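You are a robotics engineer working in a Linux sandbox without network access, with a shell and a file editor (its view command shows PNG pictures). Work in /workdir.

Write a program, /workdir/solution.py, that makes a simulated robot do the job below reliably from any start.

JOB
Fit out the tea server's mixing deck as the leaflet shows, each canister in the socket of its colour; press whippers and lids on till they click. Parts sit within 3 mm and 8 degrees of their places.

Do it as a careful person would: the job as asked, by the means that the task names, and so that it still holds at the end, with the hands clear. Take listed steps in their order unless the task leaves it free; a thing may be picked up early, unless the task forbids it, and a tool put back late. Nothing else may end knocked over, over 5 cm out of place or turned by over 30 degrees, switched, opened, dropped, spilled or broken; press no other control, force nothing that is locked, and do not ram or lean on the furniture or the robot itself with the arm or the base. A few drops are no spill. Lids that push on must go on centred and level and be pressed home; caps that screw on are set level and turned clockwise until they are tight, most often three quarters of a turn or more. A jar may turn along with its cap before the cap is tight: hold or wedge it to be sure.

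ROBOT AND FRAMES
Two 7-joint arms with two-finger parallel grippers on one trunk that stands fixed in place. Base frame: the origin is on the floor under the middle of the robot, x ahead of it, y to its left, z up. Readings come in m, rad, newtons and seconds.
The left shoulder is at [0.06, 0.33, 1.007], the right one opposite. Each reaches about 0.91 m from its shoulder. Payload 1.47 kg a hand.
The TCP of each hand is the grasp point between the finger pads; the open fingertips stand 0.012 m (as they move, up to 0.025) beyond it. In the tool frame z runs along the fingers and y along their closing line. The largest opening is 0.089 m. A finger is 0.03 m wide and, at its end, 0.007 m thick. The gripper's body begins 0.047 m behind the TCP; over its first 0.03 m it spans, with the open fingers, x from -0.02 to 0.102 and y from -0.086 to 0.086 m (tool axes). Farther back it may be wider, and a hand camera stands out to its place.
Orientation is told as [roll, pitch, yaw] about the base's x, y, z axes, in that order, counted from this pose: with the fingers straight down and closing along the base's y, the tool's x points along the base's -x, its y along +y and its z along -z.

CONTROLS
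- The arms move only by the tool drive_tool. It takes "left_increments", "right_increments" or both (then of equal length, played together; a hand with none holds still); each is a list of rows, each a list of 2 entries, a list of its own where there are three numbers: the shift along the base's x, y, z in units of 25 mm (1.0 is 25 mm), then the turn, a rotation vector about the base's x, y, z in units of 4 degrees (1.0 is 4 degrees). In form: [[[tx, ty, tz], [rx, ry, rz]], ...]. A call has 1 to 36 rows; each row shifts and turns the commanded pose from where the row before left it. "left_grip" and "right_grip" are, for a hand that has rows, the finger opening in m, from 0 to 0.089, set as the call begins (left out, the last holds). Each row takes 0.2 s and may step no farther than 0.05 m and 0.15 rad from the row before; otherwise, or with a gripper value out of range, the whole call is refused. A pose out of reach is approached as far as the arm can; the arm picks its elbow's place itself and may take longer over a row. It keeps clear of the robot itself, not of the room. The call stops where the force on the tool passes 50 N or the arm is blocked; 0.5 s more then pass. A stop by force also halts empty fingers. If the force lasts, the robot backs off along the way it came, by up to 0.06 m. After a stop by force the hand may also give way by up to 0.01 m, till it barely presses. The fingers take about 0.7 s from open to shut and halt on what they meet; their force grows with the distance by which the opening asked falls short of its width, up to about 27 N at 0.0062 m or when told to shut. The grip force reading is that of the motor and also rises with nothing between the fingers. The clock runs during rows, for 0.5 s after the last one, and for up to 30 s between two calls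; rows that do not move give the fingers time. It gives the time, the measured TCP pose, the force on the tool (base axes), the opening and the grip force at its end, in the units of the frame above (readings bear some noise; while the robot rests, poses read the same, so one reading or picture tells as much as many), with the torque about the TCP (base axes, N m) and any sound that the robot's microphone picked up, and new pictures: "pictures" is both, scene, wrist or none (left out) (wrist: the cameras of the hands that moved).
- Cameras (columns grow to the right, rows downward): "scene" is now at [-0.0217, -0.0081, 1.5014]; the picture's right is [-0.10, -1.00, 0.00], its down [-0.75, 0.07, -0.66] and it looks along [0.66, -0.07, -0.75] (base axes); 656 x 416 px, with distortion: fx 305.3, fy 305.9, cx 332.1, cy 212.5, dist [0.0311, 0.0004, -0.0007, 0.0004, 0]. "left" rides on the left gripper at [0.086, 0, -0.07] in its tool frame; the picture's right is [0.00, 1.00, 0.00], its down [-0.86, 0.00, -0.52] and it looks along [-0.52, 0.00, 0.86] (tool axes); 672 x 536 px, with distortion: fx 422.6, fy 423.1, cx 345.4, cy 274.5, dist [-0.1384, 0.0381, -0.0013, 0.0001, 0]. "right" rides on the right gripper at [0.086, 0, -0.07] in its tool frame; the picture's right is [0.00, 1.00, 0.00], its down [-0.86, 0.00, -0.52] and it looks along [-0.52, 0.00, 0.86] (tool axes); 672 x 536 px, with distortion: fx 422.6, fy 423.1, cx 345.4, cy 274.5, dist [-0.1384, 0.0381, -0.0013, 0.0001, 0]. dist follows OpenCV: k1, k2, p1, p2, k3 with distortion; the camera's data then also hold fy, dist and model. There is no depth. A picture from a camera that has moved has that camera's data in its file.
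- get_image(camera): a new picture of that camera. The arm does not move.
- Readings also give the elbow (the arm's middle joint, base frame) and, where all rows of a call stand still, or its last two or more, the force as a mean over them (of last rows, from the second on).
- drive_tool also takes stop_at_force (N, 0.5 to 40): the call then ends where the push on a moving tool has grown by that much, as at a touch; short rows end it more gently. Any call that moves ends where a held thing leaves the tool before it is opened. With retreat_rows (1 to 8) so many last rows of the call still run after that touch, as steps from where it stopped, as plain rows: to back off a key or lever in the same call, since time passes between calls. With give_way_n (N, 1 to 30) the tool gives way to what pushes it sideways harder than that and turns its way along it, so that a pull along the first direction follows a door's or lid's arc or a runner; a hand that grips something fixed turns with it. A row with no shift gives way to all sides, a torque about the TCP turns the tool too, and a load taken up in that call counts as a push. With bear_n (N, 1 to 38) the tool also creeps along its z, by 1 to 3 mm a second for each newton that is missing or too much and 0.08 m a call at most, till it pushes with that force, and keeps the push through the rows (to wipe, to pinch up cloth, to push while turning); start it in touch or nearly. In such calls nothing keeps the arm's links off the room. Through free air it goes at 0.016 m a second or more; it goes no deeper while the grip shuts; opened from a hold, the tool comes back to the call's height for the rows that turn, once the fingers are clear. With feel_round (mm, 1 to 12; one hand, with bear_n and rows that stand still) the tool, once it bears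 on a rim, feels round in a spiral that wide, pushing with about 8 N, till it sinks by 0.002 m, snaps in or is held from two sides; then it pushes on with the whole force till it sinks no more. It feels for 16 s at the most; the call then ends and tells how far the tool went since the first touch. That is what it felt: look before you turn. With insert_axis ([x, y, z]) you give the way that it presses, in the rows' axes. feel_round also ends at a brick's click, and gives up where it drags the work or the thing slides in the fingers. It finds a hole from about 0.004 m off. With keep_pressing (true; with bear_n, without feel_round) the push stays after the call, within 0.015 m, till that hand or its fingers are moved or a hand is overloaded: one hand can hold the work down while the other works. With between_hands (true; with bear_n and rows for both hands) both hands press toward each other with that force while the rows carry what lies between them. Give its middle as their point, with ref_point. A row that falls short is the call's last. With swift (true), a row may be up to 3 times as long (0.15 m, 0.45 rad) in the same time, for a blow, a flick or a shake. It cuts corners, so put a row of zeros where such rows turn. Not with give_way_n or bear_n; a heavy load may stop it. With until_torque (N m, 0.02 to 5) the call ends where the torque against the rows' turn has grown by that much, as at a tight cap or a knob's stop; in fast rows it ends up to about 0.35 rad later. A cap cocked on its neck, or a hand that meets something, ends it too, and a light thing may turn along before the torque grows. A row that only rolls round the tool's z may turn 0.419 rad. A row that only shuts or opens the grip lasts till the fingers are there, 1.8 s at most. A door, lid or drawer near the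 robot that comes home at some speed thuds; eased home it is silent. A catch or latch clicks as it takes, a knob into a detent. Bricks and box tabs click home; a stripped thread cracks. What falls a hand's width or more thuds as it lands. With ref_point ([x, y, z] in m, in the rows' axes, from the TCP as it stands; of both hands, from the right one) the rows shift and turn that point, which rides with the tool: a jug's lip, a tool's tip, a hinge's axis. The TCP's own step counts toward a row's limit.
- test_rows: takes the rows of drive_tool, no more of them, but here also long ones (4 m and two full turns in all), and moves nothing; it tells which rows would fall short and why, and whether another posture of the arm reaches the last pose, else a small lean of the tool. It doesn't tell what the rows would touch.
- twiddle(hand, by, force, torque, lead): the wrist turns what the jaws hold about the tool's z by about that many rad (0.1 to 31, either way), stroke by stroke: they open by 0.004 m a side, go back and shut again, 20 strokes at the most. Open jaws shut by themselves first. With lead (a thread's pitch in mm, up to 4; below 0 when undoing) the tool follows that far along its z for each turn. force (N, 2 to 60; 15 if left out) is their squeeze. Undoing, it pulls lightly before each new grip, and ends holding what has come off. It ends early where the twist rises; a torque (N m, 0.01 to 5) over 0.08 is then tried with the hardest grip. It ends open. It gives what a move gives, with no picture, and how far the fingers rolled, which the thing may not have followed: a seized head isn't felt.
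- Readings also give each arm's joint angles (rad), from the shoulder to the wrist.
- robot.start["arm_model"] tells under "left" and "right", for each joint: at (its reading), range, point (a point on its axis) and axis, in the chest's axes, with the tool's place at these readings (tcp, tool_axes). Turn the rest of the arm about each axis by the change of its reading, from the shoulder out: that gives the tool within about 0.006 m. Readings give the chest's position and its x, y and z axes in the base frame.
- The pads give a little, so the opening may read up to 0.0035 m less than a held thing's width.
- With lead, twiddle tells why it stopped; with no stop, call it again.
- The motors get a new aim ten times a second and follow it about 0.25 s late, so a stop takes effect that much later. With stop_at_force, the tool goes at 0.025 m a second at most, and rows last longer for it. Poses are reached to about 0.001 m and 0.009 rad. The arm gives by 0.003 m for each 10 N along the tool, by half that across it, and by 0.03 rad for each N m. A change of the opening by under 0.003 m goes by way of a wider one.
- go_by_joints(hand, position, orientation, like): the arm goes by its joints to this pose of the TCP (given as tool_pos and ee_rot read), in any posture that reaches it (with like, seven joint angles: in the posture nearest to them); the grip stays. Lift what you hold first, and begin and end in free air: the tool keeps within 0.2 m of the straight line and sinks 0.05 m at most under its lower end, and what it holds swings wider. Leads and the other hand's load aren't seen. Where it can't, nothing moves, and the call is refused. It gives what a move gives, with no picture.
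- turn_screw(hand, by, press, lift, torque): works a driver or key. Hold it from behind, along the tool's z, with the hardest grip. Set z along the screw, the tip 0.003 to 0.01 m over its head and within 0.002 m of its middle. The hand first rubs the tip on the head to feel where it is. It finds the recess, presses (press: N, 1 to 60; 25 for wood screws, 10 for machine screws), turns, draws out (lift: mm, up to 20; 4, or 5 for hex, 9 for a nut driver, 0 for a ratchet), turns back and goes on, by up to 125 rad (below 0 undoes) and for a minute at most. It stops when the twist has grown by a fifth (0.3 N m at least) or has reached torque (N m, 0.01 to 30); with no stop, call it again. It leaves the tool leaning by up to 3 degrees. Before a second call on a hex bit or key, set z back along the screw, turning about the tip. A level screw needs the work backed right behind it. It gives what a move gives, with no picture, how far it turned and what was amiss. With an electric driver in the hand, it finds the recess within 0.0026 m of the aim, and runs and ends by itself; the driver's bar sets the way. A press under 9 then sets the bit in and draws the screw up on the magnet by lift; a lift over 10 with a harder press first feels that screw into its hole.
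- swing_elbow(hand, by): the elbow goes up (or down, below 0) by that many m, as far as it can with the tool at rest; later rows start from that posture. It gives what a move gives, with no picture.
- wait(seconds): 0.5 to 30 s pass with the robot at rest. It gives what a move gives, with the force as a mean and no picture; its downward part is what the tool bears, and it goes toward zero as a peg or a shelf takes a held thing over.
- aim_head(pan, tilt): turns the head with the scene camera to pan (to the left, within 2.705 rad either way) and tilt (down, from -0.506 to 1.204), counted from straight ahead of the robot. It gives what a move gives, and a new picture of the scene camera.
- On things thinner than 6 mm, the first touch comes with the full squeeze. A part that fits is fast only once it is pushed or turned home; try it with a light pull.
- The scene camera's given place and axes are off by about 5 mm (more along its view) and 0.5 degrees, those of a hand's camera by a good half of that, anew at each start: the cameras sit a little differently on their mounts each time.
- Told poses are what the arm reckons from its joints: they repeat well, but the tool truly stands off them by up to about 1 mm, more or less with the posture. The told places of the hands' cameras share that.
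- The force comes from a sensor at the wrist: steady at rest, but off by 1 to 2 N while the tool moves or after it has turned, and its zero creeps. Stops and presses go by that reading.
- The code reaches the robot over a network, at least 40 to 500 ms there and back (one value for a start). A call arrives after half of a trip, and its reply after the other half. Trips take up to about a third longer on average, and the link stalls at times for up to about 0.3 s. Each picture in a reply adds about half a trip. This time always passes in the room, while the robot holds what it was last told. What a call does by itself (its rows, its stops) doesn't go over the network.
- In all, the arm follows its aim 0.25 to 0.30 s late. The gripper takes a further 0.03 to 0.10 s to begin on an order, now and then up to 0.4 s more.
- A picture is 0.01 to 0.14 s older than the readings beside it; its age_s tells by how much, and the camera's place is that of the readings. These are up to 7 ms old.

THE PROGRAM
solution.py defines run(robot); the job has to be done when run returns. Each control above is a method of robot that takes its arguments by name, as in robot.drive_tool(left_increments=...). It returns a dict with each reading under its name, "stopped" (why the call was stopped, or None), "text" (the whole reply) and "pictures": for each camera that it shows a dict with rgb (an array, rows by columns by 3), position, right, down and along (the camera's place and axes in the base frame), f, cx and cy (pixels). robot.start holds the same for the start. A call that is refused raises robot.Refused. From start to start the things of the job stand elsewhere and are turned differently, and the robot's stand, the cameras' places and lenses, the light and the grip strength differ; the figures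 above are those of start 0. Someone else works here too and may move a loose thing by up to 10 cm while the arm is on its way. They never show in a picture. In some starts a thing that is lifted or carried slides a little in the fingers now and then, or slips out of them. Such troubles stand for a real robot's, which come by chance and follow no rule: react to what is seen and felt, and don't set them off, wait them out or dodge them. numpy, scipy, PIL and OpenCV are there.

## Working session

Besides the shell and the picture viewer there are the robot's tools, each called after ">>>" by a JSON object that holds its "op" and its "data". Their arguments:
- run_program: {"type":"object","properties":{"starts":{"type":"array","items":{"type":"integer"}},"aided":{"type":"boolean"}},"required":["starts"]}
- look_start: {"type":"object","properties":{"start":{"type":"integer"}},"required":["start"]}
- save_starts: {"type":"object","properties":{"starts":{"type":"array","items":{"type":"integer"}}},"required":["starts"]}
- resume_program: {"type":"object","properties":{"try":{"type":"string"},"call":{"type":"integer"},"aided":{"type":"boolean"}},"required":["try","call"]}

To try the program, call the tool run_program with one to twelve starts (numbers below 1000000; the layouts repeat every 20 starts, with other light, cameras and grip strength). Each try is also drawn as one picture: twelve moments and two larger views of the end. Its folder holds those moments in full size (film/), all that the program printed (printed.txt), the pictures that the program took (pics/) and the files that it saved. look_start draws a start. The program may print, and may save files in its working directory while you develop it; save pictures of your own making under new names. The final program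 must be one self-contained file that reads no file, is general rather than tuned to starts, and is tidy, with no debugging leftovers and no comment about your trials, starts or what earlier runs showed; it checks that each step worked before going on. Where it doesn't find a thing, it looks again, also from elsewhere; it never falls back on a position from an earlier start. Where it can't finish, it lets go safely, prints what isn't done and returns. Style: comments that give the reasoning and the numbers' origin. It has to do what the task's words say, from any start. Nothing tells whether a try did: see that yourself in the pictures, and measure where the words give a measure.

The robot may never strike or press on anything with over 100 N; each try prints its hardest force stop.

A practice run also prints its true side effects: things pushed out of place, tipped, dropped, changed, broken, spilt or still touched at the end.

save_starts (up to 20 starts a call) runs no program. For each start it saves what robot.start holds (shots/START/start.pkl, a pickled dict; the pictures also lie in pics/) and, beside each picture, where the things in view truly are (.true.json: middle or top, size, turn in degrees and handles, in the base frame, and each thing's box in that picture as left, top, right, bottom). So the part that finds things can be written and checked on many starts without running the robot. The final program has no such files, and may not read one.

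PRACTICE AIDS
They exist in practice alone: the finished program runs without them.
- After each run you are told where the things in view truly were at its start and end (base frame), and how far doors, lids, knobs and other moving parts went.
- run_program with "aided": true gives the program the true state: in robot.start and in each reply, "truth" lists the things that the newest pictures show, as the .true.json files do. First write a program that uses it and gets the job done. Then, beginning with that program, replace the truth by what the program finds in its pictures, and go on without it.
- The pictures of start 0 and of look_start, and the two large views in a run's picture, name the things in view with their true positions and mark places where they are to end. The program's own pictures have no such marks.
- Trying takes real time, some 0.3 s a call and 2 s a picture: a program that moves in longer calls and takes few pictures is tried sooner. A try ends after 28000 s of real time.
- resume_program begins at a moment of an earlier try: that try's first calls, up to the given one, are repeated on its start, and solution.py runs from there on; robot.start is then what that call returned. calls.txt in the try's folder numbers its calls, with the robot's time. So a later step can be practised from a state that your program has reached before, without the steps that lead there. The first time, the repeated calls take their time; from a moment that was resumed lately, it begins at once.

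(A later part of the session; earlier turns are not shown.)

```bash
cd /workdir/dev && cat p6_plan.py
```

```text
# ---------------------------------------------------------------- planning

RELAY_COST = 4.0        # setting a part down on the way counts as much as a tool leaning by 48 degrees
PICK_ROOMS, PLACE_ROOM = (11 * MM, 7 * MM, 4 * MM), 3 * MM      # how far each finger stands off the part
RESCUE_ROOMS = (9 * MM, 5 * MM, 3 * MM)


def cheapest(costs, most=None):
    """The indices of the finite costs, lowest first."""
    order = np.argsort(costs, axis=None)[:np.isfinite(costs).sum()][:most]
    return list(zip(*np.unravel_index(order, costs.shape)))


def way_out(tool):
    """The way that open fingers leave a part: as near straight up as the pads let them."""
    return unit(Z - tool[2, 1] * tool[:3, 1])


def has_room(obstacles, tool, gap, margin):
    """Whether the open hand can come down to tool."""
    shape = gripper_shape(round(gap / MM))
    return all(are_apart([(shape, shift(*up * MM * way_out(tool)) @ tool)], obstacles, margin) for up in (0, 15, 35))


def widest_gap(obstacles, tool, width, rooms, margin):
    return next((width + 2 * room for room in rooms if has_room(obstacles, tool, width + 2 * room, margin)), None)


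def can_release(bench, part, goal, tool, width, margin=1.2 * MM):
    gap = width + 2 * PLACE_ROOM
    return has_room(bench.obstacles(part), tool, gap, margin) and has_room([(part.kind.shape, goal)], tool, gap, -1 * MM)


def board_places(bench):
    """Poses all over the board."""
    return [bench.board @ shift(x, y) for x, y in grid(span(BOARD[0] / MM - 30, 34), span(BOARD[1] / MM - 40, 36))]


def free_spots(bench, part):
    """Poses in which the part could stand on the board, well clear of the other things."""
    poses = (place @ turn(Z, yaw) for place in board_places(bench) for yaw in range(0, part.kind.period or 1, 45))
    return [pose for pose in poses if are_apart([(part.kind.shape, pose)], bench.things(part), 20 * MM)]


def equivalents(kind, pose):
    """The poses in which the part looks the same."""
    return [pose @ turn(Z, angle) for angle in np.arange(0, 360, kind.period or 22.5)]


def nearest_equivalent(kind, pose, present):
    angle = yaw_of(inverse(pose) @ present)
    return pose @ turn(Z, angle - wrapped(angle, kind.period) if kind.period else angle)


@lru_cache(maxsize=None)
def grips_of(kind):
    """Ways to hold a standing part: the tool's poses in the part's axes, the widths held and a cost for each."""
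    found = []
    pad = grid(np.arange(-12, 13, 2), [0], -np.arange(1, 40, 2))
    for rank, floor in enumerate(kind.floors):
        for tilt in range(-10, 46, 5):
            lean = turn(Y, -tilt) @ UPRIGHT
            height = (floor + 13 * abs(np.sin(np.radians(tilt)))) * MM      # a finger's end is 26 mm wide
            touching = apply(shift(z=height) @ lean, pad)
            middle = touching[touching[:, 2] < kind.height * MM, 0].mean()
            for count, yaw in enumerate(kind.flats):
                width = kind.widths[count % len(kind.widths)] * MM
                found.append((turn(Z, yaw) @ shift(-middle, 0, height) @ lean @ shift(z=-fingertip(width)), width,
                              0.5 * rank))
    return [np.array(column) for column in zip(*found)]


@lru_cache(maxsize=None)
def odd_grips_of(kind):
    """Ways to hold a part from any side, given as by grips_of. Small patches and long levers cost more."""
    found = []
    pad = grid(np.arange(-12, 13, 2), [0], -np.arange(0.5, 36, 1))
    step = max(2.5, kind.height / 12)
    for count, yaw in enumerate(kind.flats):
        for low, high, *width in kind.waists:
            width = (width or [kind.widths[count % len(kind.widths)]])[0] * MM
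            half = 4 * MM if len(kind.widths) == 1 else 24 * MM       # of the face that a pad meets
            for tilt in range(0, 360, 10):
                lean = turn(Y, -tilt) @ UPRIGHT
                tips = grid(span(15, 5), [0], np.arange(low - 10, high + 10, step))
                points = tips[:, None] + apply(lean, pad)
                touching = (np.abs(points[..., 0]) < half) & (points[..., 2] > low * MM) & (points[..., 2] < high * MM)
                for tip, patch, touches in zip(tips, points, touching):
                    if touches.sum() >= 7:
                        lever = np.linalg.norm(patch[touches].mean(0) - Z * kind.height * MM / 2)
                        found.append((turn(Z, yaw) @ shift(*tip) @ lean @ shift(z=-fingertip(width)), width,
                                      90 / touches.sum() + lever / (12 * MM)))
    return [np.array(column) for column in zip(*found)]


def strain(hand, tools):
    """How awkward tool poses are for the arm; infinite where it can't take them and rise from there."""
    spare = hand.spare_reach(shift(z=0.04) @ tools)
    heading = np.abs(heading_of(tools))
    tilt = np.degrees(np.arctan2(tools[..., 2, 0], -tools[..., 2, 2]))      # above 0 it lifts the camera for a better view
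    roll = np.degrees(np.arcsin(np.clip(tools[..., 2, 1], -1, 1)))
    cost = (heading / 50) ** 2 + ((tilt - 12) / 18) ** 2 + (roll / 15) ** 2 + (np.maximum(0.025 - spare, 0) / 0.012) ** 2
    for tried in hand.tried:        # what failed once is tried from a different angle
        same = (tools[..., :3, :3] * tried[:3, :3]).sum((-1, -2)) > 1 + 2 * np.cos(np.radians(8))
        cost = cost + 1.0 * (same & (np.linalg.norm(tools[..., :3, 3] - tried[:3, 3], axis=-1) < 0.05))
    return np.where((spare > 0.006) & (heading < 125) & (tilt > -46) & (tilt < 56) & (np.abs(roll) < 48), cost, np.inf)


@dataclass
class Leg:
    """One pick and put."""
    part: Part
    hand: Hand
    grip: np.ndarray    # the tool's pose in the part's axes
    width: float
    gap: float          # opening for the approach
    goal: np.ndarray
    cost: float
    is_last: bool = True


def leg_costs(hands, kind, start, goals):
    """Costs by hand, goal and grip, with no regard to obstacles."""
    grips, _, grip_costs = grips_of(kind)
    way = 3 * np.linalg.norm(goals[0, :3, 3] - start[:3, 3])
    return np.array([way + grip_costs + strain(hand, start @ grips) + strain(hand, goals[:, None] @ grips)
                     for hand in hands])


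def plan_leg(bench, hands, part, start, goal):
    """The cheapest way to take the part at start and put it at goal, or None."""
    grips, widths, _ = grips_of(part.kind)
    goals = np.array(equivalents(part.kind, goal))
    costs = leg_costs(hands, part.kind, start, goals)
    gaps, blocked = {}, set()
    for h, e, g in cheapest(costs):
        if g not in gaps:
            gaps[g] = widest_gap(bench.obstacles(part) + [(part.kind.shape, start)], start @ grips[g], widths[g], PICK_ROOMS, 2.5 * MM)
        tool = goals[e] @ grips[g]
        key = tuple(tool.round(3).flat)
        if gaps[g] is None or key in blocked:
            continue
        if can_release(bench, part, goals[e], tool, widths[g]):
            return Leg(part, hands[h], grips[g], widths[g], gaps[g], goals[e], costs[h, e, g])
        blocked.add(key)
    return None


def plan_relay(bench, hands, part, seat):
    """The first of two legs, by way of a free spot where another grip or the other hand takes over; or None."""
    seats, best = np.array(equivalents(part.kind, seat)), None
    bounds = [(leg_costs(hands, part.kind, part.pose, np.array(equivalents(part.kind, spot))).min()
               + leg_costs(hands, part.kind, spot, seats).min(), spot) for spot in free_spots(bench, part)]
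    for bound, spot in sorted(bounds, key=lambda entry: entry[0])[:60]:
        if RELAY_COST + bound >= (best.cost - 1 if best else np.inf):
            break
        first = plan_leg(bench, hands, part, part.pose, spot)
        second = first and plan_leg(bench, hands, part, spot, seat)
        if second and (not best or RELAY_COST + first.cost + second.cost < best.cost):
            best = first
            best.cost, best.is_last = RELAY_COST + first.cost + second.cost, False
    return best


def lean_cost(leans):
    """Let go within 25 degrees of upright, a part settles on its foot. Failing that it is laid on its side for another go.

    Much beyond 90 degrees a flat part would fall on its head.
    """
    return np.where(leans < 25, (leans / 8) ** 2, 25 + np.abs(leans - 90) / 3 + 2 * np.maximum(leans - 96, 0))


def plan_rest(bench, hand, part, hold, width):
    """The pose, on a free spot and as upright as the hand can get it, in which to let go of a held part; and its cost."""
    shape, poses = part.kind.shape, []
    for heading in span(120, 15):
        for tilt in range(-45, 56, 5):
            pose = turn(Z, heading) @ turn(Y, -tilt) @ UPRIGHT @ hold
            poses.append(shift(*-apply(pose, shape.bounds.middle)[:2], -apply(pose, shape.skeleton)[:, 2].min()) @ pose)
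    places = np.array([place[:3, 3] for place in board_places(bench)])
    others = bench.things(part)
    # The more room there is round a place, the likelier a part that leans or lies there can be taken again.
    crowding = sum(np.any([other.is_near(at, places + 15 * MM * Z, margin * MM) for other, at in others], axis=0) * weight
                   for margin, weight in ((38, 1e3), (60, 1.5), (80, 0.7), (110, 0.5)))
    for stray in bench.strays():
        crowding = crowding + 10 * (stray is not part) * (np.linalg.norm(places - stray.pose[:3, 3], axis=1) < 0.15)
    crowding = crowding + 3 * np.linalg.norm(places - part.pose[:3, 3], axis=1) + 1.5 * ~bench.is_on_board(places, -50 * MM)
    goals = np.array([shift(*place) @ poses for place in places])
    leans = np.degrees(np.arccos(goals[..., 2, 2].clip(-1, 1)))
    # A lying part is easiest to stand up with its top toward the robot: the fingers can then start out pointing forward.
    costs = crowding[:, None] + lean_cost(leans) + (leans >= 25) * 8 * (1 + goals[..., 0, 2]) + strain(hand, goals @ inverse(hold))
    for index in cheapest(costs, 1500):
        if are_apart([(shape, goals[index])], others, 20 * MM) and can_release(bench, part, goals[index], goals[index] @ inverse(hold), width):
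            return goals[index], costs[index]
    return None, np.inf


def rescue_options(bench, hands, part):
    """Hands and grips for a part that lies anyhow, best first, each with its cost and the parts that would have to go first."""
    grips, widths, grip_costs = odd_grips_of(part.kind)
    tools = part.pose @ grips
    # The tool's tilt at which the part would stand upright tells how far it will still lean at best.
    upright = np.degrees(np.arctan2(grips[:, 2, 0], -grips[:, 2, 2]))
    leans = np.abs(upright - upright.clip(-35, 50))
    grip_costs = (grip_costs + lean_cost(np.where(leans < 25, leans, np.maximum(leans, 90)))
                  + np.maximum(np.abs(upright.clip(-35, 50) - 12) - 20, 0) / 8)
    lowest = tools[:, 2, 3] + fingertip(widths) * tools[:, 2, 2] - 13 * MM * np.abs(tools[:, 2, 0])
    costs = np.array([strain(hand, tools) for hand in hands]) + np.where(lowest > bench.level - 9 * MM, grip_costs, np.inf)
    which, costs = costs.argmin(0), costs.min(0)
    picks = np.array([g for g, in cheapest(costs, 5000)], int)
    if not len(picks):
        return []
    # A first sifting, with some points of the hand only.
    clouds = np.array([apply(tools[g], gripper_shape(round(widths[g] / MM) + 6).sketch) for g in picks])
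    movable = [other for other in bench.parts if other is not part and not bench.is_pinned(other)]
    blocked = np.any([shape.is_near(pose, clouds, 1.2 * MM).any(1) for shape, pose in bench.obstacles(*movable)], axis=0)
    lifted = [(part.kind.shape, shift(z=up * MM) @ part.pose) for up in range(6, 80, 6)]
    in_way = np.array([other.kind.shape.is_near(other.pose, clouds, 1.5 * MM).any(1)
                       | (not are_apart(lifted, [(other.kind.shape, other.pose)], -3 * MM)) for other in movable])
    costs = np.where(blocked, np.inf, costs[picks] + 30 * in_way.sum(0))
    return [(hands[which[picks[k]]], grips[picks[k]], widths[picks[k]], costs[k],
             [other for other, is_in_way in zip(movable, in_way[:, k]) if is_in_way]) for k, in cheapest(costs, 500)]


def plan_rescue(bench, hands, part, depth=2):
    """A leg that takes a part, however it lies, to a free spot, or else one that takes away what hems it in; or None."""
    legs, tried = [], []
    for hand, grip, width, cost, in_way in rescue_options(bench, hands, part):
        if legs and (in_way or len(legs) >= 15 or lean_of(legs[-1].goal) < 25):
            break
        if not are_apart([(gripper_shape(round(width / MM) + 3), grip)], [(part.kind.shape, np.eye(4))], 0):
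            continue
        gap = widest_gap(bench.obstacles(*in_way), part.pose @ grip, width, RESCUE_ROOMS, 1.5 * MM)
        if gap and not in_way:
            goal, rest_cost = plan_rest(bench, hand, part, inverse(grip), width)
            if goal is not None:
                legs.append(Leg(part, hand, grip, width, gap, goal, cost + rest_cost, is_last=False))
        elif gap and depth and in_way[0] not in tried:
            tried.append(in_way[0])
            if leg := plan_rescue(bench, hands, in_way[0], depth - 1):
                return leg
    return min(legs, key=lambda leg: leg.cost, default=None)


def plan(bench, hands, parts, seat):
    """The next leg that brings one of the parts toward the seat."""
    legs = [leg for part in parts if (leg := plan_leg(bench, hands, part, part.pose, seat))]
    if not any(leg.cost < RELAY_COST + 1 for leg in legs):
        legs += [leg for part in parts if (leg := plan_relay(bench, hands, part, seat))]
    if not legs:
        raise Trouble(f"there is no way to take hold of the {parts[0].kind.name}")
    return min(legs, key=lambda leg: leg.cost)
```

```bash
cd /workdir/dev && cat p1_geometry.py p2_things.py
```

```text
from dataclasses import dataclass
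from functools import cached_property, lru_cache

import numpy as np
import cv2
from scipy.optimize import least_squares
from scipy.spatial.transform import Rotation

MM = 0.001
X, Y, Z = np.eye(3)


# ---------------------------------------------------------------- poses (4 x 4 matrices)

def shift(x=0.0, y=0.0, z=0.0):
    pose = np.eye(4)
    pose[:3, 3] = x, y, z
    return pose


def turn(axis, degrees):
    pose = np.eye(4)
    pose[:3, :3] = Rotation.from_rotvec(np.radians(degrees) * np.asarray(axis, float)).as_matrix()
    return pose


def inverse(pose):
    back = np.eye(4)
    back[:3, :3] = pose[:3, :3].T
    back[:3, 3] = -pose[:3, :3].T @ pose[:3, 3]
    return back


def apply(pose, points):
    return np.asarray(points) @ pose[:3, :3].T + pose[:3, 3]


def nudged(pose, twist):
    """The pose shifted by twist[:3] and turned about its own origin by twist[3:], in the outer axes."""
    moved = pose.copy()
    moved[:3, :3] = Rotation.from_rotvec(twist[3:]).as_matrix() @ pose[:3, :3]
    moved[:3, 3] += twist[:3]
    return moved


def twist_to(pose, goal):
    """The twist that nudges pose to goal."""
    return np.r_[goal[:3, 3] - pose[:3, 3], Rotation.from_matrix(goal[:3, :3] @ pose[:3, :3].T).as_rotvec()]


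def yaw_of(pose):
    return np.degrees(np.arctan2(pose[1, 0], pose[0, 0]))


def lean_of(pose):
    return np.degrees(np.arccos(np.clip(pose[2, 2], -1, 1)))


def wrapped(degrees, period=360.0):
    return (degrees + period / 2) % period - period / 2


def unit(vectors):
    return vectors / np.maximum(np.linalg.norm(vectors, axis=-1, keepdims=True), 1e-12)


# ---------------------------------------------------------------- shapes

class Solid:
    """A box, or an upright cylinder that fills it, between two corners (mm), with a hollow if given."""

    def __init__(self, low, high, is_round=False, hollow=None):
        low, high = np.minimum(low, high) * MM, np.maximum(low, high) * MM
        self.middle, self.half = (low + high) / 2, (high - low) / 2
        self.is_round, self.hollow = is_round, hollow

    def crossing(self, eye, rays, grow):
        """Where each ray, eye + t * ray, enters and leaves the solid (hollow ignored) grown by grow."""
        start, half = eye - self.middle, self.half + grow
        rays = np.where(np.abs(rays) < 1e-9, 1e-9, rays)
        near, far = (-np.sign(rays) * half - start) / rays, (np.sign(rays) * half - start) / rays
        if not self.is_round:
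            return near.max(1), far.min(1)
        a = rays[:, 0] ** 2 + rays[:, 1] ** 2
        b = rays[:, :2] @ start[:2]
        square = b * b - a * (start[:2] @ start[:2] - half[0] ** 2)
        root = np.sqrt(np.maximum(square, 0))
        leave = np.where(square > 0, np.minimum((root - b) / a, far[:, 2]), -np.inf)
        return np.maximum((-root - b) / a, near[:, 2]), leave

    def first_hit(self, eye, rays, grow):
        enter, leave = self.crossing(eye, rays, grow)
        enter = np.maximum(enter, 0)
        if self.hollow:
            into, out = self.hollow.crossing(eye, rays, -grow)
            enter = np.where((into <= enter) & (enter < out), out, enter)
        return np.where(enter < leave, enter, np.inf)

    def distance(self, points):
        """Signed distance of points from the solid."""
        away = np.abs(points - self.middle)
        if self.is_round:
            away = np.c_[np.hypot(away[:, 0], away[:, 1]) - self.half[0], away[:, 2] - self.half[2]]
        else:
            away = away - self.half
        outside = np.linalg.norm(np.maximum(away, 0), axis=1) + np.minimum(away.max(1), 0)
        return np.maximum(outside, -self.hollow.distance(points)) if self.hollow else outside

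    def skeleton(self):
        """Points along the solid's outer edges."""
        if self.is_round:
            angles = np.arange(24) * np.pi / 12
            points = [np.c_[np.cos(angles), np.sin(angles), np.full(24, level)] for level in (-1, 1)]
        else:
            counts = np.clip(self.half // (3 * MM) + 2, 2, 14).astype(int)
            points = [np.roll([step, a, b], axis) for axis in range(3) for step in np.linspace(-1, 1, counts[axis])
                      for a in (-1, 1) for b in (-1, 1)]
        return self.middle + self.half * np.vstack(points)


def cylinder(radius, z0, z1, x=0.0, y=0.0, hollow=None):
    return Solid([x - radius, y - radius, z0], [x + radius, y + radius, z1], True, hollow)


@dataclass
class Edges:
    """Samples on the edges of a shape."""
    points: np.ndarray
    along: np.ndarray
    weight: np.ndarray
    slack: np.ndarray       # where a rounded crease shows depends on the light, by about this much

    def __getitem__(self, which):
        return Edges(*(column[which] for column in vars(self).values()))

    def __len__(self):
        return len(self.points)


class Shape:
    """Solids, which hide things and are kept clear of, and sample points on the edges that a picture shows.

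    Each sample has a place, the edge's direction, the normals of the two faces that meet there and the
    radius that the edge is rounded with. All arguments are in mm.
    """

    def __init__(self, *solids, spacing=2.0):
        self.solids, self.spacing = list(solids), spacing
        self.edges = np.zeros((0, 13))
        self.walls = np.zeros((0, 4))

    def _add(self, points, along, face1, face2, rounding):
        parts = np.broadcast_arrays(points, along, face1, face2)
        axis = (parts[0] - rounding * (parts[2] + parts[3])) * MM
        self.edges = np.r_[self.edges, np.c_[axis, parts[1], parts[2], parts[3], np.full(len(axis), rounding * MM)]]

    def line(self, start, end, face1, face2, rounding=0.0):
        start, end = np.array(start, float), np.array(end, float)
        length = np.linalg.norm(end - start)
        count = max(1, int(length / self.spacing - 0.3))
        spared = min(0.3, (rounding + 0.5) / length)         # corners blur, so they are left out
        steps = spared + (1 - 2 * spared) * (np.arange(count) + 0.5) / count
        self._add(start + steps[:, None] * (end - start), (end - start) / length, face1, face2, rounding)

    def rim(self, corners, z, side, level, rounding=0.0, closed=True):
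        """Edges round an anticlockwise polygon. Its wall faces out (side 1) or in (-1), its flat up (level 1) or down."""
        corners = np.c_[corners, np.full(len(corners), z)]
        for start, end in list(zip(corners, np.roll(corners, -1, 0)))[:None if closed else -1]:
            self.line(start, end, side * unit(np.cross(end - start, Z)), level * Z, rounding)

    def block(self, x0, x1, y0, y1, z0, z1, rounding=0.0, levels=(1, -1)):
        corners = oblong(x0, x1, y0, y1)
        for level in levels:
            self.rim(corners, z1 if level > 0 else z0, 1, level, rounding)
        for (x, y), (sx, sy) in zip(corners, oblong(-1, 1, -1, 1)):
            self.line([x, y, z0], [x, y, z1], sx * X, sy * Y, rounding)

    def circle(self, radius, z, side, level, rounding=0.0, count=48):
        angles = (np.arange(count) + 0.5) * 2 * np.pi / count
        out = np.c_[np.cos(angles), np.sin(angles), np.zeros(count)]
        self._add(radius * out + z * Z, np.cross(Z, out), side * out, level * Z, rounding)

    def wall(self, radius, z0, z1, x=0.0, y=0.0, count=6):
        """The side of an upright cylinder, whose outline depends on where it is seen from."""
        heights = z0 + (z1 - z0) * (np.arange(count) + 0.5) / count
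        self.walls = np.r_[self.walls, np.c_[np.tile([x, y], (count, 1)), heights, np.full(count, radius)] * MM]

    def outline(self, eye):
        """The edge samples that face eye."""
        axis, along, face1, face2 = (self.edges[:, k:k + 3] for k in (0, 3, 6, 9))
        rounding, to_eye = self.edges[:, 12:], unit(eye - self.edges[:, :3])
        seen1, seen2 = (face1 * to_eye).sum(1) > 0, (face2 * to_eye).sum(1) > 0
        out = np.cross(along, to_eye)
        length, out = np.linalg.norm(out, axis=1), unit(out)        # an edge that points at the eye shows little
        out *= np.where((out * (face1 + face2)).sum(1, keepdims=True) < 0, -1, 1)
        silhouette = seen1 != seen2
        points = axis + rounding * np.where(silhouette[:, None], out, unit(face1 + face2))
        # Creases show less well than silhouettes, and lower edges sink into the thing's own shadow.
        weight = length * np.where(silhouette & (face2[:, 2] > -0.5), 1, 0.5)
        keep = seen1 | seen2
        found = [Edges(points, along, weight, np.where(silhouette, 0, 0.4 * rounding[:, 0]))[keep]]
        flat = np.c_[eye[:2] - self.walls[:, :2], np.zeros(len(self.walls))]
        sine = np.minimum(self.walls[:, 3:] / np.linalg.norm(flat, axis=1, keepdims=True), 1)
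        for side in (1, -1):
            out = sine * unit(flat) + side * np.sqrt(1 - sine ** 2) * np.cross(Z, unit(flat))
            points, count = self.walls[:, :3] + self.walls[:, 3:] * out, len(out)
            found.append(Edges(points, np.tile(Z, (count, 1)), np.ones(count), np.zeros(count))[sine[:, 0] < 0.9])
        return Edges(*(np.concatenate(column) for column in zip(*(vars(edges).values() for edges in found))))

    @cached_property
    def nose(self):
        """The same with only the edges of the spout or chute, which tell which way it is turned."""
        nose = Shape(*self.solids)
        nose.edges = self.edges[self.edges[:, 0] < -30 * MM]
        return nose

    @cached_property
    def skeleton(self):
        return np.vstack([solid.skeleton() for solid in self.solids])

    @cached_property
    def sketch(self):
        """A few hundred of the skeleton's points."""
        return self.skeleton[np.linspace(0, len(self.skeleton) - 1, 300).astype(int)]

    @cached_property
    def bounds(self):
        return Solid(self.skeleton.min(0) / MM, self.skeleton.max(0) / MM)

    def first_hit(self, pose, eye, rays, grow=0.0):
        eye, rays = apply(inverse(pose), eye), rays @ pose[:3, :3]
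        return np.min([solid.first_hit(eye, rays, grow) for solid in self.solids], axis=0)

    def is_near(self, pose, points, margin):
        """Which of the points (an array of any shape) come nearer than margin."""
        points = apply(inverse(pose), points)
        near = (np.abs(points - self.bounds.middle) < self.bounds.half + margin).all(-1)
        if near.any():
            near[near] = np.min([solid.distance(points[near]) for solid in self.solids], axis=0) < margin
        return near


def are_apart(movers, obstacles, margin):
    """Whether all movers keep margin from all obstacles; both are lists of (shape, pose)."""
    return not any(shape.is_near(pose, apply(at, other.skeleton), margin).any()
                   or other.is_near(at, apply(pose, shape.skeleton), margin).any()
                   for shape, pose in movers for other, at in obstacles)


def oblong(x0, x1, y0, y1):
    return np.array([[x0, y0], [x1, y0], [x1, y1], [x0, y1]], float)


# ---------------------------------------------------------------- the things of the job
# Sizes are in mm, measured by fitting the shapes to close pictures. Each origin is the middle of the
# underside. x points from the bowls to the canisters, so spouts and chutes point along -x.

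LANES = (78.0, 0.0, -78.0)      # y of the three stations on the deck
RING_X, SOCKET_X, DECK_TOP = -37.0, 42.0, 20.0
MOST_TURN = 6                   # degrees; the job allows 8, and a picture tells a bowl's turn to about 1


def deck_shape():
    shape = Shape(Solid([-85, -120, 0], [85, 120, DECK_TOP - 1]), spacing=3.5)
    angles = np.radians(np.arange(-7, 8) * 22.5)        # a ring is 14 sides of a 16-gon, open for the spout
    ring = np.c_[np.cos(angles), np.sin(angles)]
    for y in LANES:
        outer = (SOCKET_X - 33.6, SOCKET_X + 33.6, y - 28.6, y + 28.6)
        inner = (SOCKET_X - 29.7, SOCKET_X + 29.7, y - 24.7, y + 24.7)
        shape.solids += [Solid([outer[0], outer[2], DECK_TOP], [outer[1], outer[3], 29.1],
                               hollow=Solid([inner[0] - 0.6, inner[2] - 0.6, 0], [inner[1] + 0.6, inner[3] + 0.6, 50])),
                         cylinder(31.5, DECK_TOP, 27.4, RING_X, y, hollow=cylinder(28.3, 0, 50, RING_X, y)),
                         cylinder(2, DECK_TOP, 40, RING_X, y)]
        shape.block(*outer, DECK_TOP, 29.1)
        shape.rim(oblong(*inner), 29.1, -1, 1, rounding=3.1)
        shape.rim(oblong(*inner), DECK_TOP, -1, -1)
        for radius, side, rounding in ((32.1, 1, 0.0), (27.75, -1, 2.6)):
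            shape.rim(ring * radius + [RING_X, y], 27.4, side, 1, rounding, closed=False)
            shape.rim(ring * radius + [RING_X, y], DECK_TOP, side, -1, closed=False)
    return shape


def bowl_shape():
    shape = Shape(cylinder(26.9, 0, 34.2, hollow=cylinder(24.4, 4.2, 50)), Solid([-44, -7.3, 0], [-25, 7.3, 11.8]))
    shape.circle(26.9, 34.2, 1, 1)
    shape.circle(24.4, 34.2, -1, 1)
    shape.circle(26.9, 0, 1, -1)
    shape.wall(26.9, 0, 34.2)
    shape.circle(3.75, 4.2, -1, 1, count=12)
    shape.block(-44.7, -23, -8, 8, 0, 12.5, rounding=3.4)
    return shape


def whipper_shape():
    shape = Shape(cylinder(15.9, 0, 1.9), cylinder(6.4, 0, 38.3, hollow=cylinder(3, -5, 20)))
    shape.circle(15.9, 0, 1, -1)
    shape.circle(15.9, 1.9, 1, 1)
    shape.circle(6.4, 38.3, 1, 1, count=24)
    shape.wall(6.4, 6, 38.3, count=12)
    return shape


def funnel_shape():
    shape = Shape(cylinder(26.95, 5.7, 19.8, hollow=cylinder(22.8, -5, 50)),
                  cylinder(23, 0, 5.7, hollow=cylinder(18.9, -5, 50)))
    shape.circle(26.95, 19.8, 1, 1)
    shape.circle(22.8, 19.8, -1, 1)
    shape.circle(26.95, 5.7, 1, -1)
    shape.wall(26.95, 5.7, 19.8, count=4)
    shape.circle(16.85, 0, -1, -1)
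    shape.circle(23, 0, 1, -1)
    return shape


def canister_shape():
    shape = Shape(Solid([-29, -24, 0], [29, 24, 80.5], hollow=Solid([-26.1, -21.1, 71.4], [26.1, 21.1, 100])),
                  Solid([-79.4, -8.2, 57.6], [-29, 8.2, 70.8]), spacing=3)
    shape.block(-29, 29, -24, 24, 0, 80.5)
    shape.rim(oblong(-26.1, 26.1, -21.1, 21.1), 80.4, -1, 1)
    shape.rim(oblong(-26.1, 26.1, -21.1, 21.1), 71.4, -1, -1)
    shape.block(-80.2, -25, -9, 9, 56.8, 71.6, rounding=4.7)
    return shape


def lid_shape():
    shape = Shape(Solid([-28.5, -23.6, 6.3], [28.5, 23.6, 15.9]), Solid([-25, -20, 0], [25, 20, 6.3]))
    shape.block(-28.8, 28.8, -23.9, 23.9, 6, 16.2, rounding=2)
    shape.block(-25, 25, -20, 20, 0, 6, levels=(-1,))
    return shape


@dataclass(eq=False)
class Kind:
    name: str
    shape: Shape
    height: float
    widths: tuple       # between the pads: across y and, for a box, across x
    period: int         # degrees about its z after which it is the same again; 0 for a round thing
    floors: tuple       # heights to which the fingers may reach down on it, best first
    waists: tuple       # where it can be held from any side: lowest and highest z, and the width if that differs
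    seat: tuple         # x and z of its place on the deck
    lead: float         # how far above its place it can first touch something
    clicks: bool = False
    carrier: "Kind" = None      # what it sits on, if not on the deck
    stand_off: float = 0        # how far before its place it is held for a picture, if it would hide the place

    @property
    def flats(self):
        """The turns (degrees) at which the pads meet it squarely. A round part is a 16-gon that would roll off its corners."""
        return np.arange(0, 360, 90) if len(self.widths) == 2 else np.arange(11.25 if self.period else 0, 360, 22.5)


DECK = deck_shape()
# The floors keep the fingers above what the part goes into, or (whipper) inside the bowl.
BOWL = Kind("bowl", bowl_shape(), 34, (53,), 360, (11, 16, 21), ((0, 34),), (RING_X, 20), 20)
WHIPPER = Kind("whipper", whipper_shape(), 39, (13,), 0, (19, 23, 27), ((2, 38), (0, 2, 32)), (RING_X, 25), 15, clicks=True)
FUNNEL = Kind("funnel", funnel_shape(), 20, (54,), 0, (7, 9), ((6, 20),), (RING_X, 48), 6, carrier=BOWL)
CANISTER = Kind("canister", canister_shape(), 82, (48, 58), 360, (46, 54, 62), ((0, 80),), (SOCKET_X, 20), 9)
LID = Kind("lid", lid_shape(), 16, (48, 58), 180, (7, 8.5), ((6.3, 16),), (SOCKET_X, 96), 6, clicks=True, carrier=CANISTER, stand_off=70)
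LEAFLET_ORDER = (BOWL, WHIPPER, FUNNEL, CANISTER, LID)


@dataclass(eq=False)
class Part:
    kind: Kind
    pose: np.ndarray
    hue: float = None       # canisters only
    lane: int = None        # set once it is fitted


# Everything lies on a board that is 10 mm thick. The deck stands in its middle, and the leaflet 200 mm behind that.
BOARD = np.array([170, 370]) * MM       # half its size
TABLE = Shape(Solid([-170, -370, -40], [170, 370, 0]), Solid([-200, -700, -40], [500, 700, -10]))
LEAFLET = Shape(Solid([190, -260, -10], [330, 300, 250]))


class Bench:
    """What is known to be where."""

    def __init__(self, deck):
        self.board, self.deck, self.parts = deck, deck, []

    @property
    def level(self):
        return self.board[2, 3]

    def move_deck(self, pose):
        for part in self.parts:
            if part.lane is not None:
                part.pose = pose @ inverse(self.deck) @ part.pose
        self.deck = pose

    def things(self, *without):
        """Shapes and poses of the deck and the parts."""
        return [(DECK, self.deck)] + [(part.kind.shape, part.pose) for part in self.parts if part not in without]

    def obstacles(self, *without):
        return self.things(*without) + [(TABLE, self.board), (LEAFLET, self.board)]

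    def is_clear(self, movers, margin, *without):
        """The leaflet leans away, so it needs no margin."""
        obstacles = self.obstacles(*without)
        return are_apart(movers, obstacles[:-1], margin) and are_apart(movers, obstacles[-1:], -5 * MM)

    def missing(self, kind):
        return len(LANES) - sum(part.kind is kind for part in self.parts)

    def missing_kinds(self):
        """The plainest colours come first."""
        return [kind for kind in (CANISTER, FUNNEL, WHIPPER, BOWL, LID) if self.missing(kind)]

    def is_on_board(self, points, margin=0.0):
        return (np.abs(apply(inverse(self.board), points)[..., :2]) < BOARD + margin).all(-1)

    def stands(self, pose):
        """Whether a part in this pose stands upright on the board."""
        return lean_of(pose) < 2.5 and abs(pose[2, 3] - self.level) < 4 * MM

    def strays(self):
        """The parts that neither stand on the board nor are fitted, the uppermost first."""
        strays = [part for part in self.parts if part.lane is None and not self.stands(part.pose)]
        return sorted(strays, key=lambda part: -apply(part.pose, part.kind.shape.bounds.middle)[2])

    def fitted(self, kind, lane):
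        return next((part for part in self.parts if part.kind is kind and part.lane == lane), None)

    def is_pinned(self, part):
        """Whether a part has clicked in, or lies under one that has."""
        cover = {BOWL: WHIPPER, CANISTER: LID}.get(part.kind, part.kind)
        return part.lane is not None and cover.clicks and self.fitted(cover, part.lane) is not None

    def is_seated(self, part, lane):
        if part.kind.carrier and not self.fitted(part.kind.carrier, lane):
            return False
        offset = inverse(self.seat(part.kind, lane)) @ part.pose
        turned = wrapped(yaw_of(offset), part.kind.period) if part.kind.period else 0
        return np.linalg.norm(offset[:3, 3]) < 2.2 * MM and lean_of(offset) < 2 and abs(turned) < MOST_TURN

    def seat(self, kind, lane):
        if kind.carrier:
            return self.fitted(kind.carrier, lane).pose @ shift(z=(kind.seat[1] - kind.carrier.seat[1]) * MM)
        return self.deck @ shift(kind.seat[0] * MM, LANES[lane] * MM, kind.seat[1] * MM)
```

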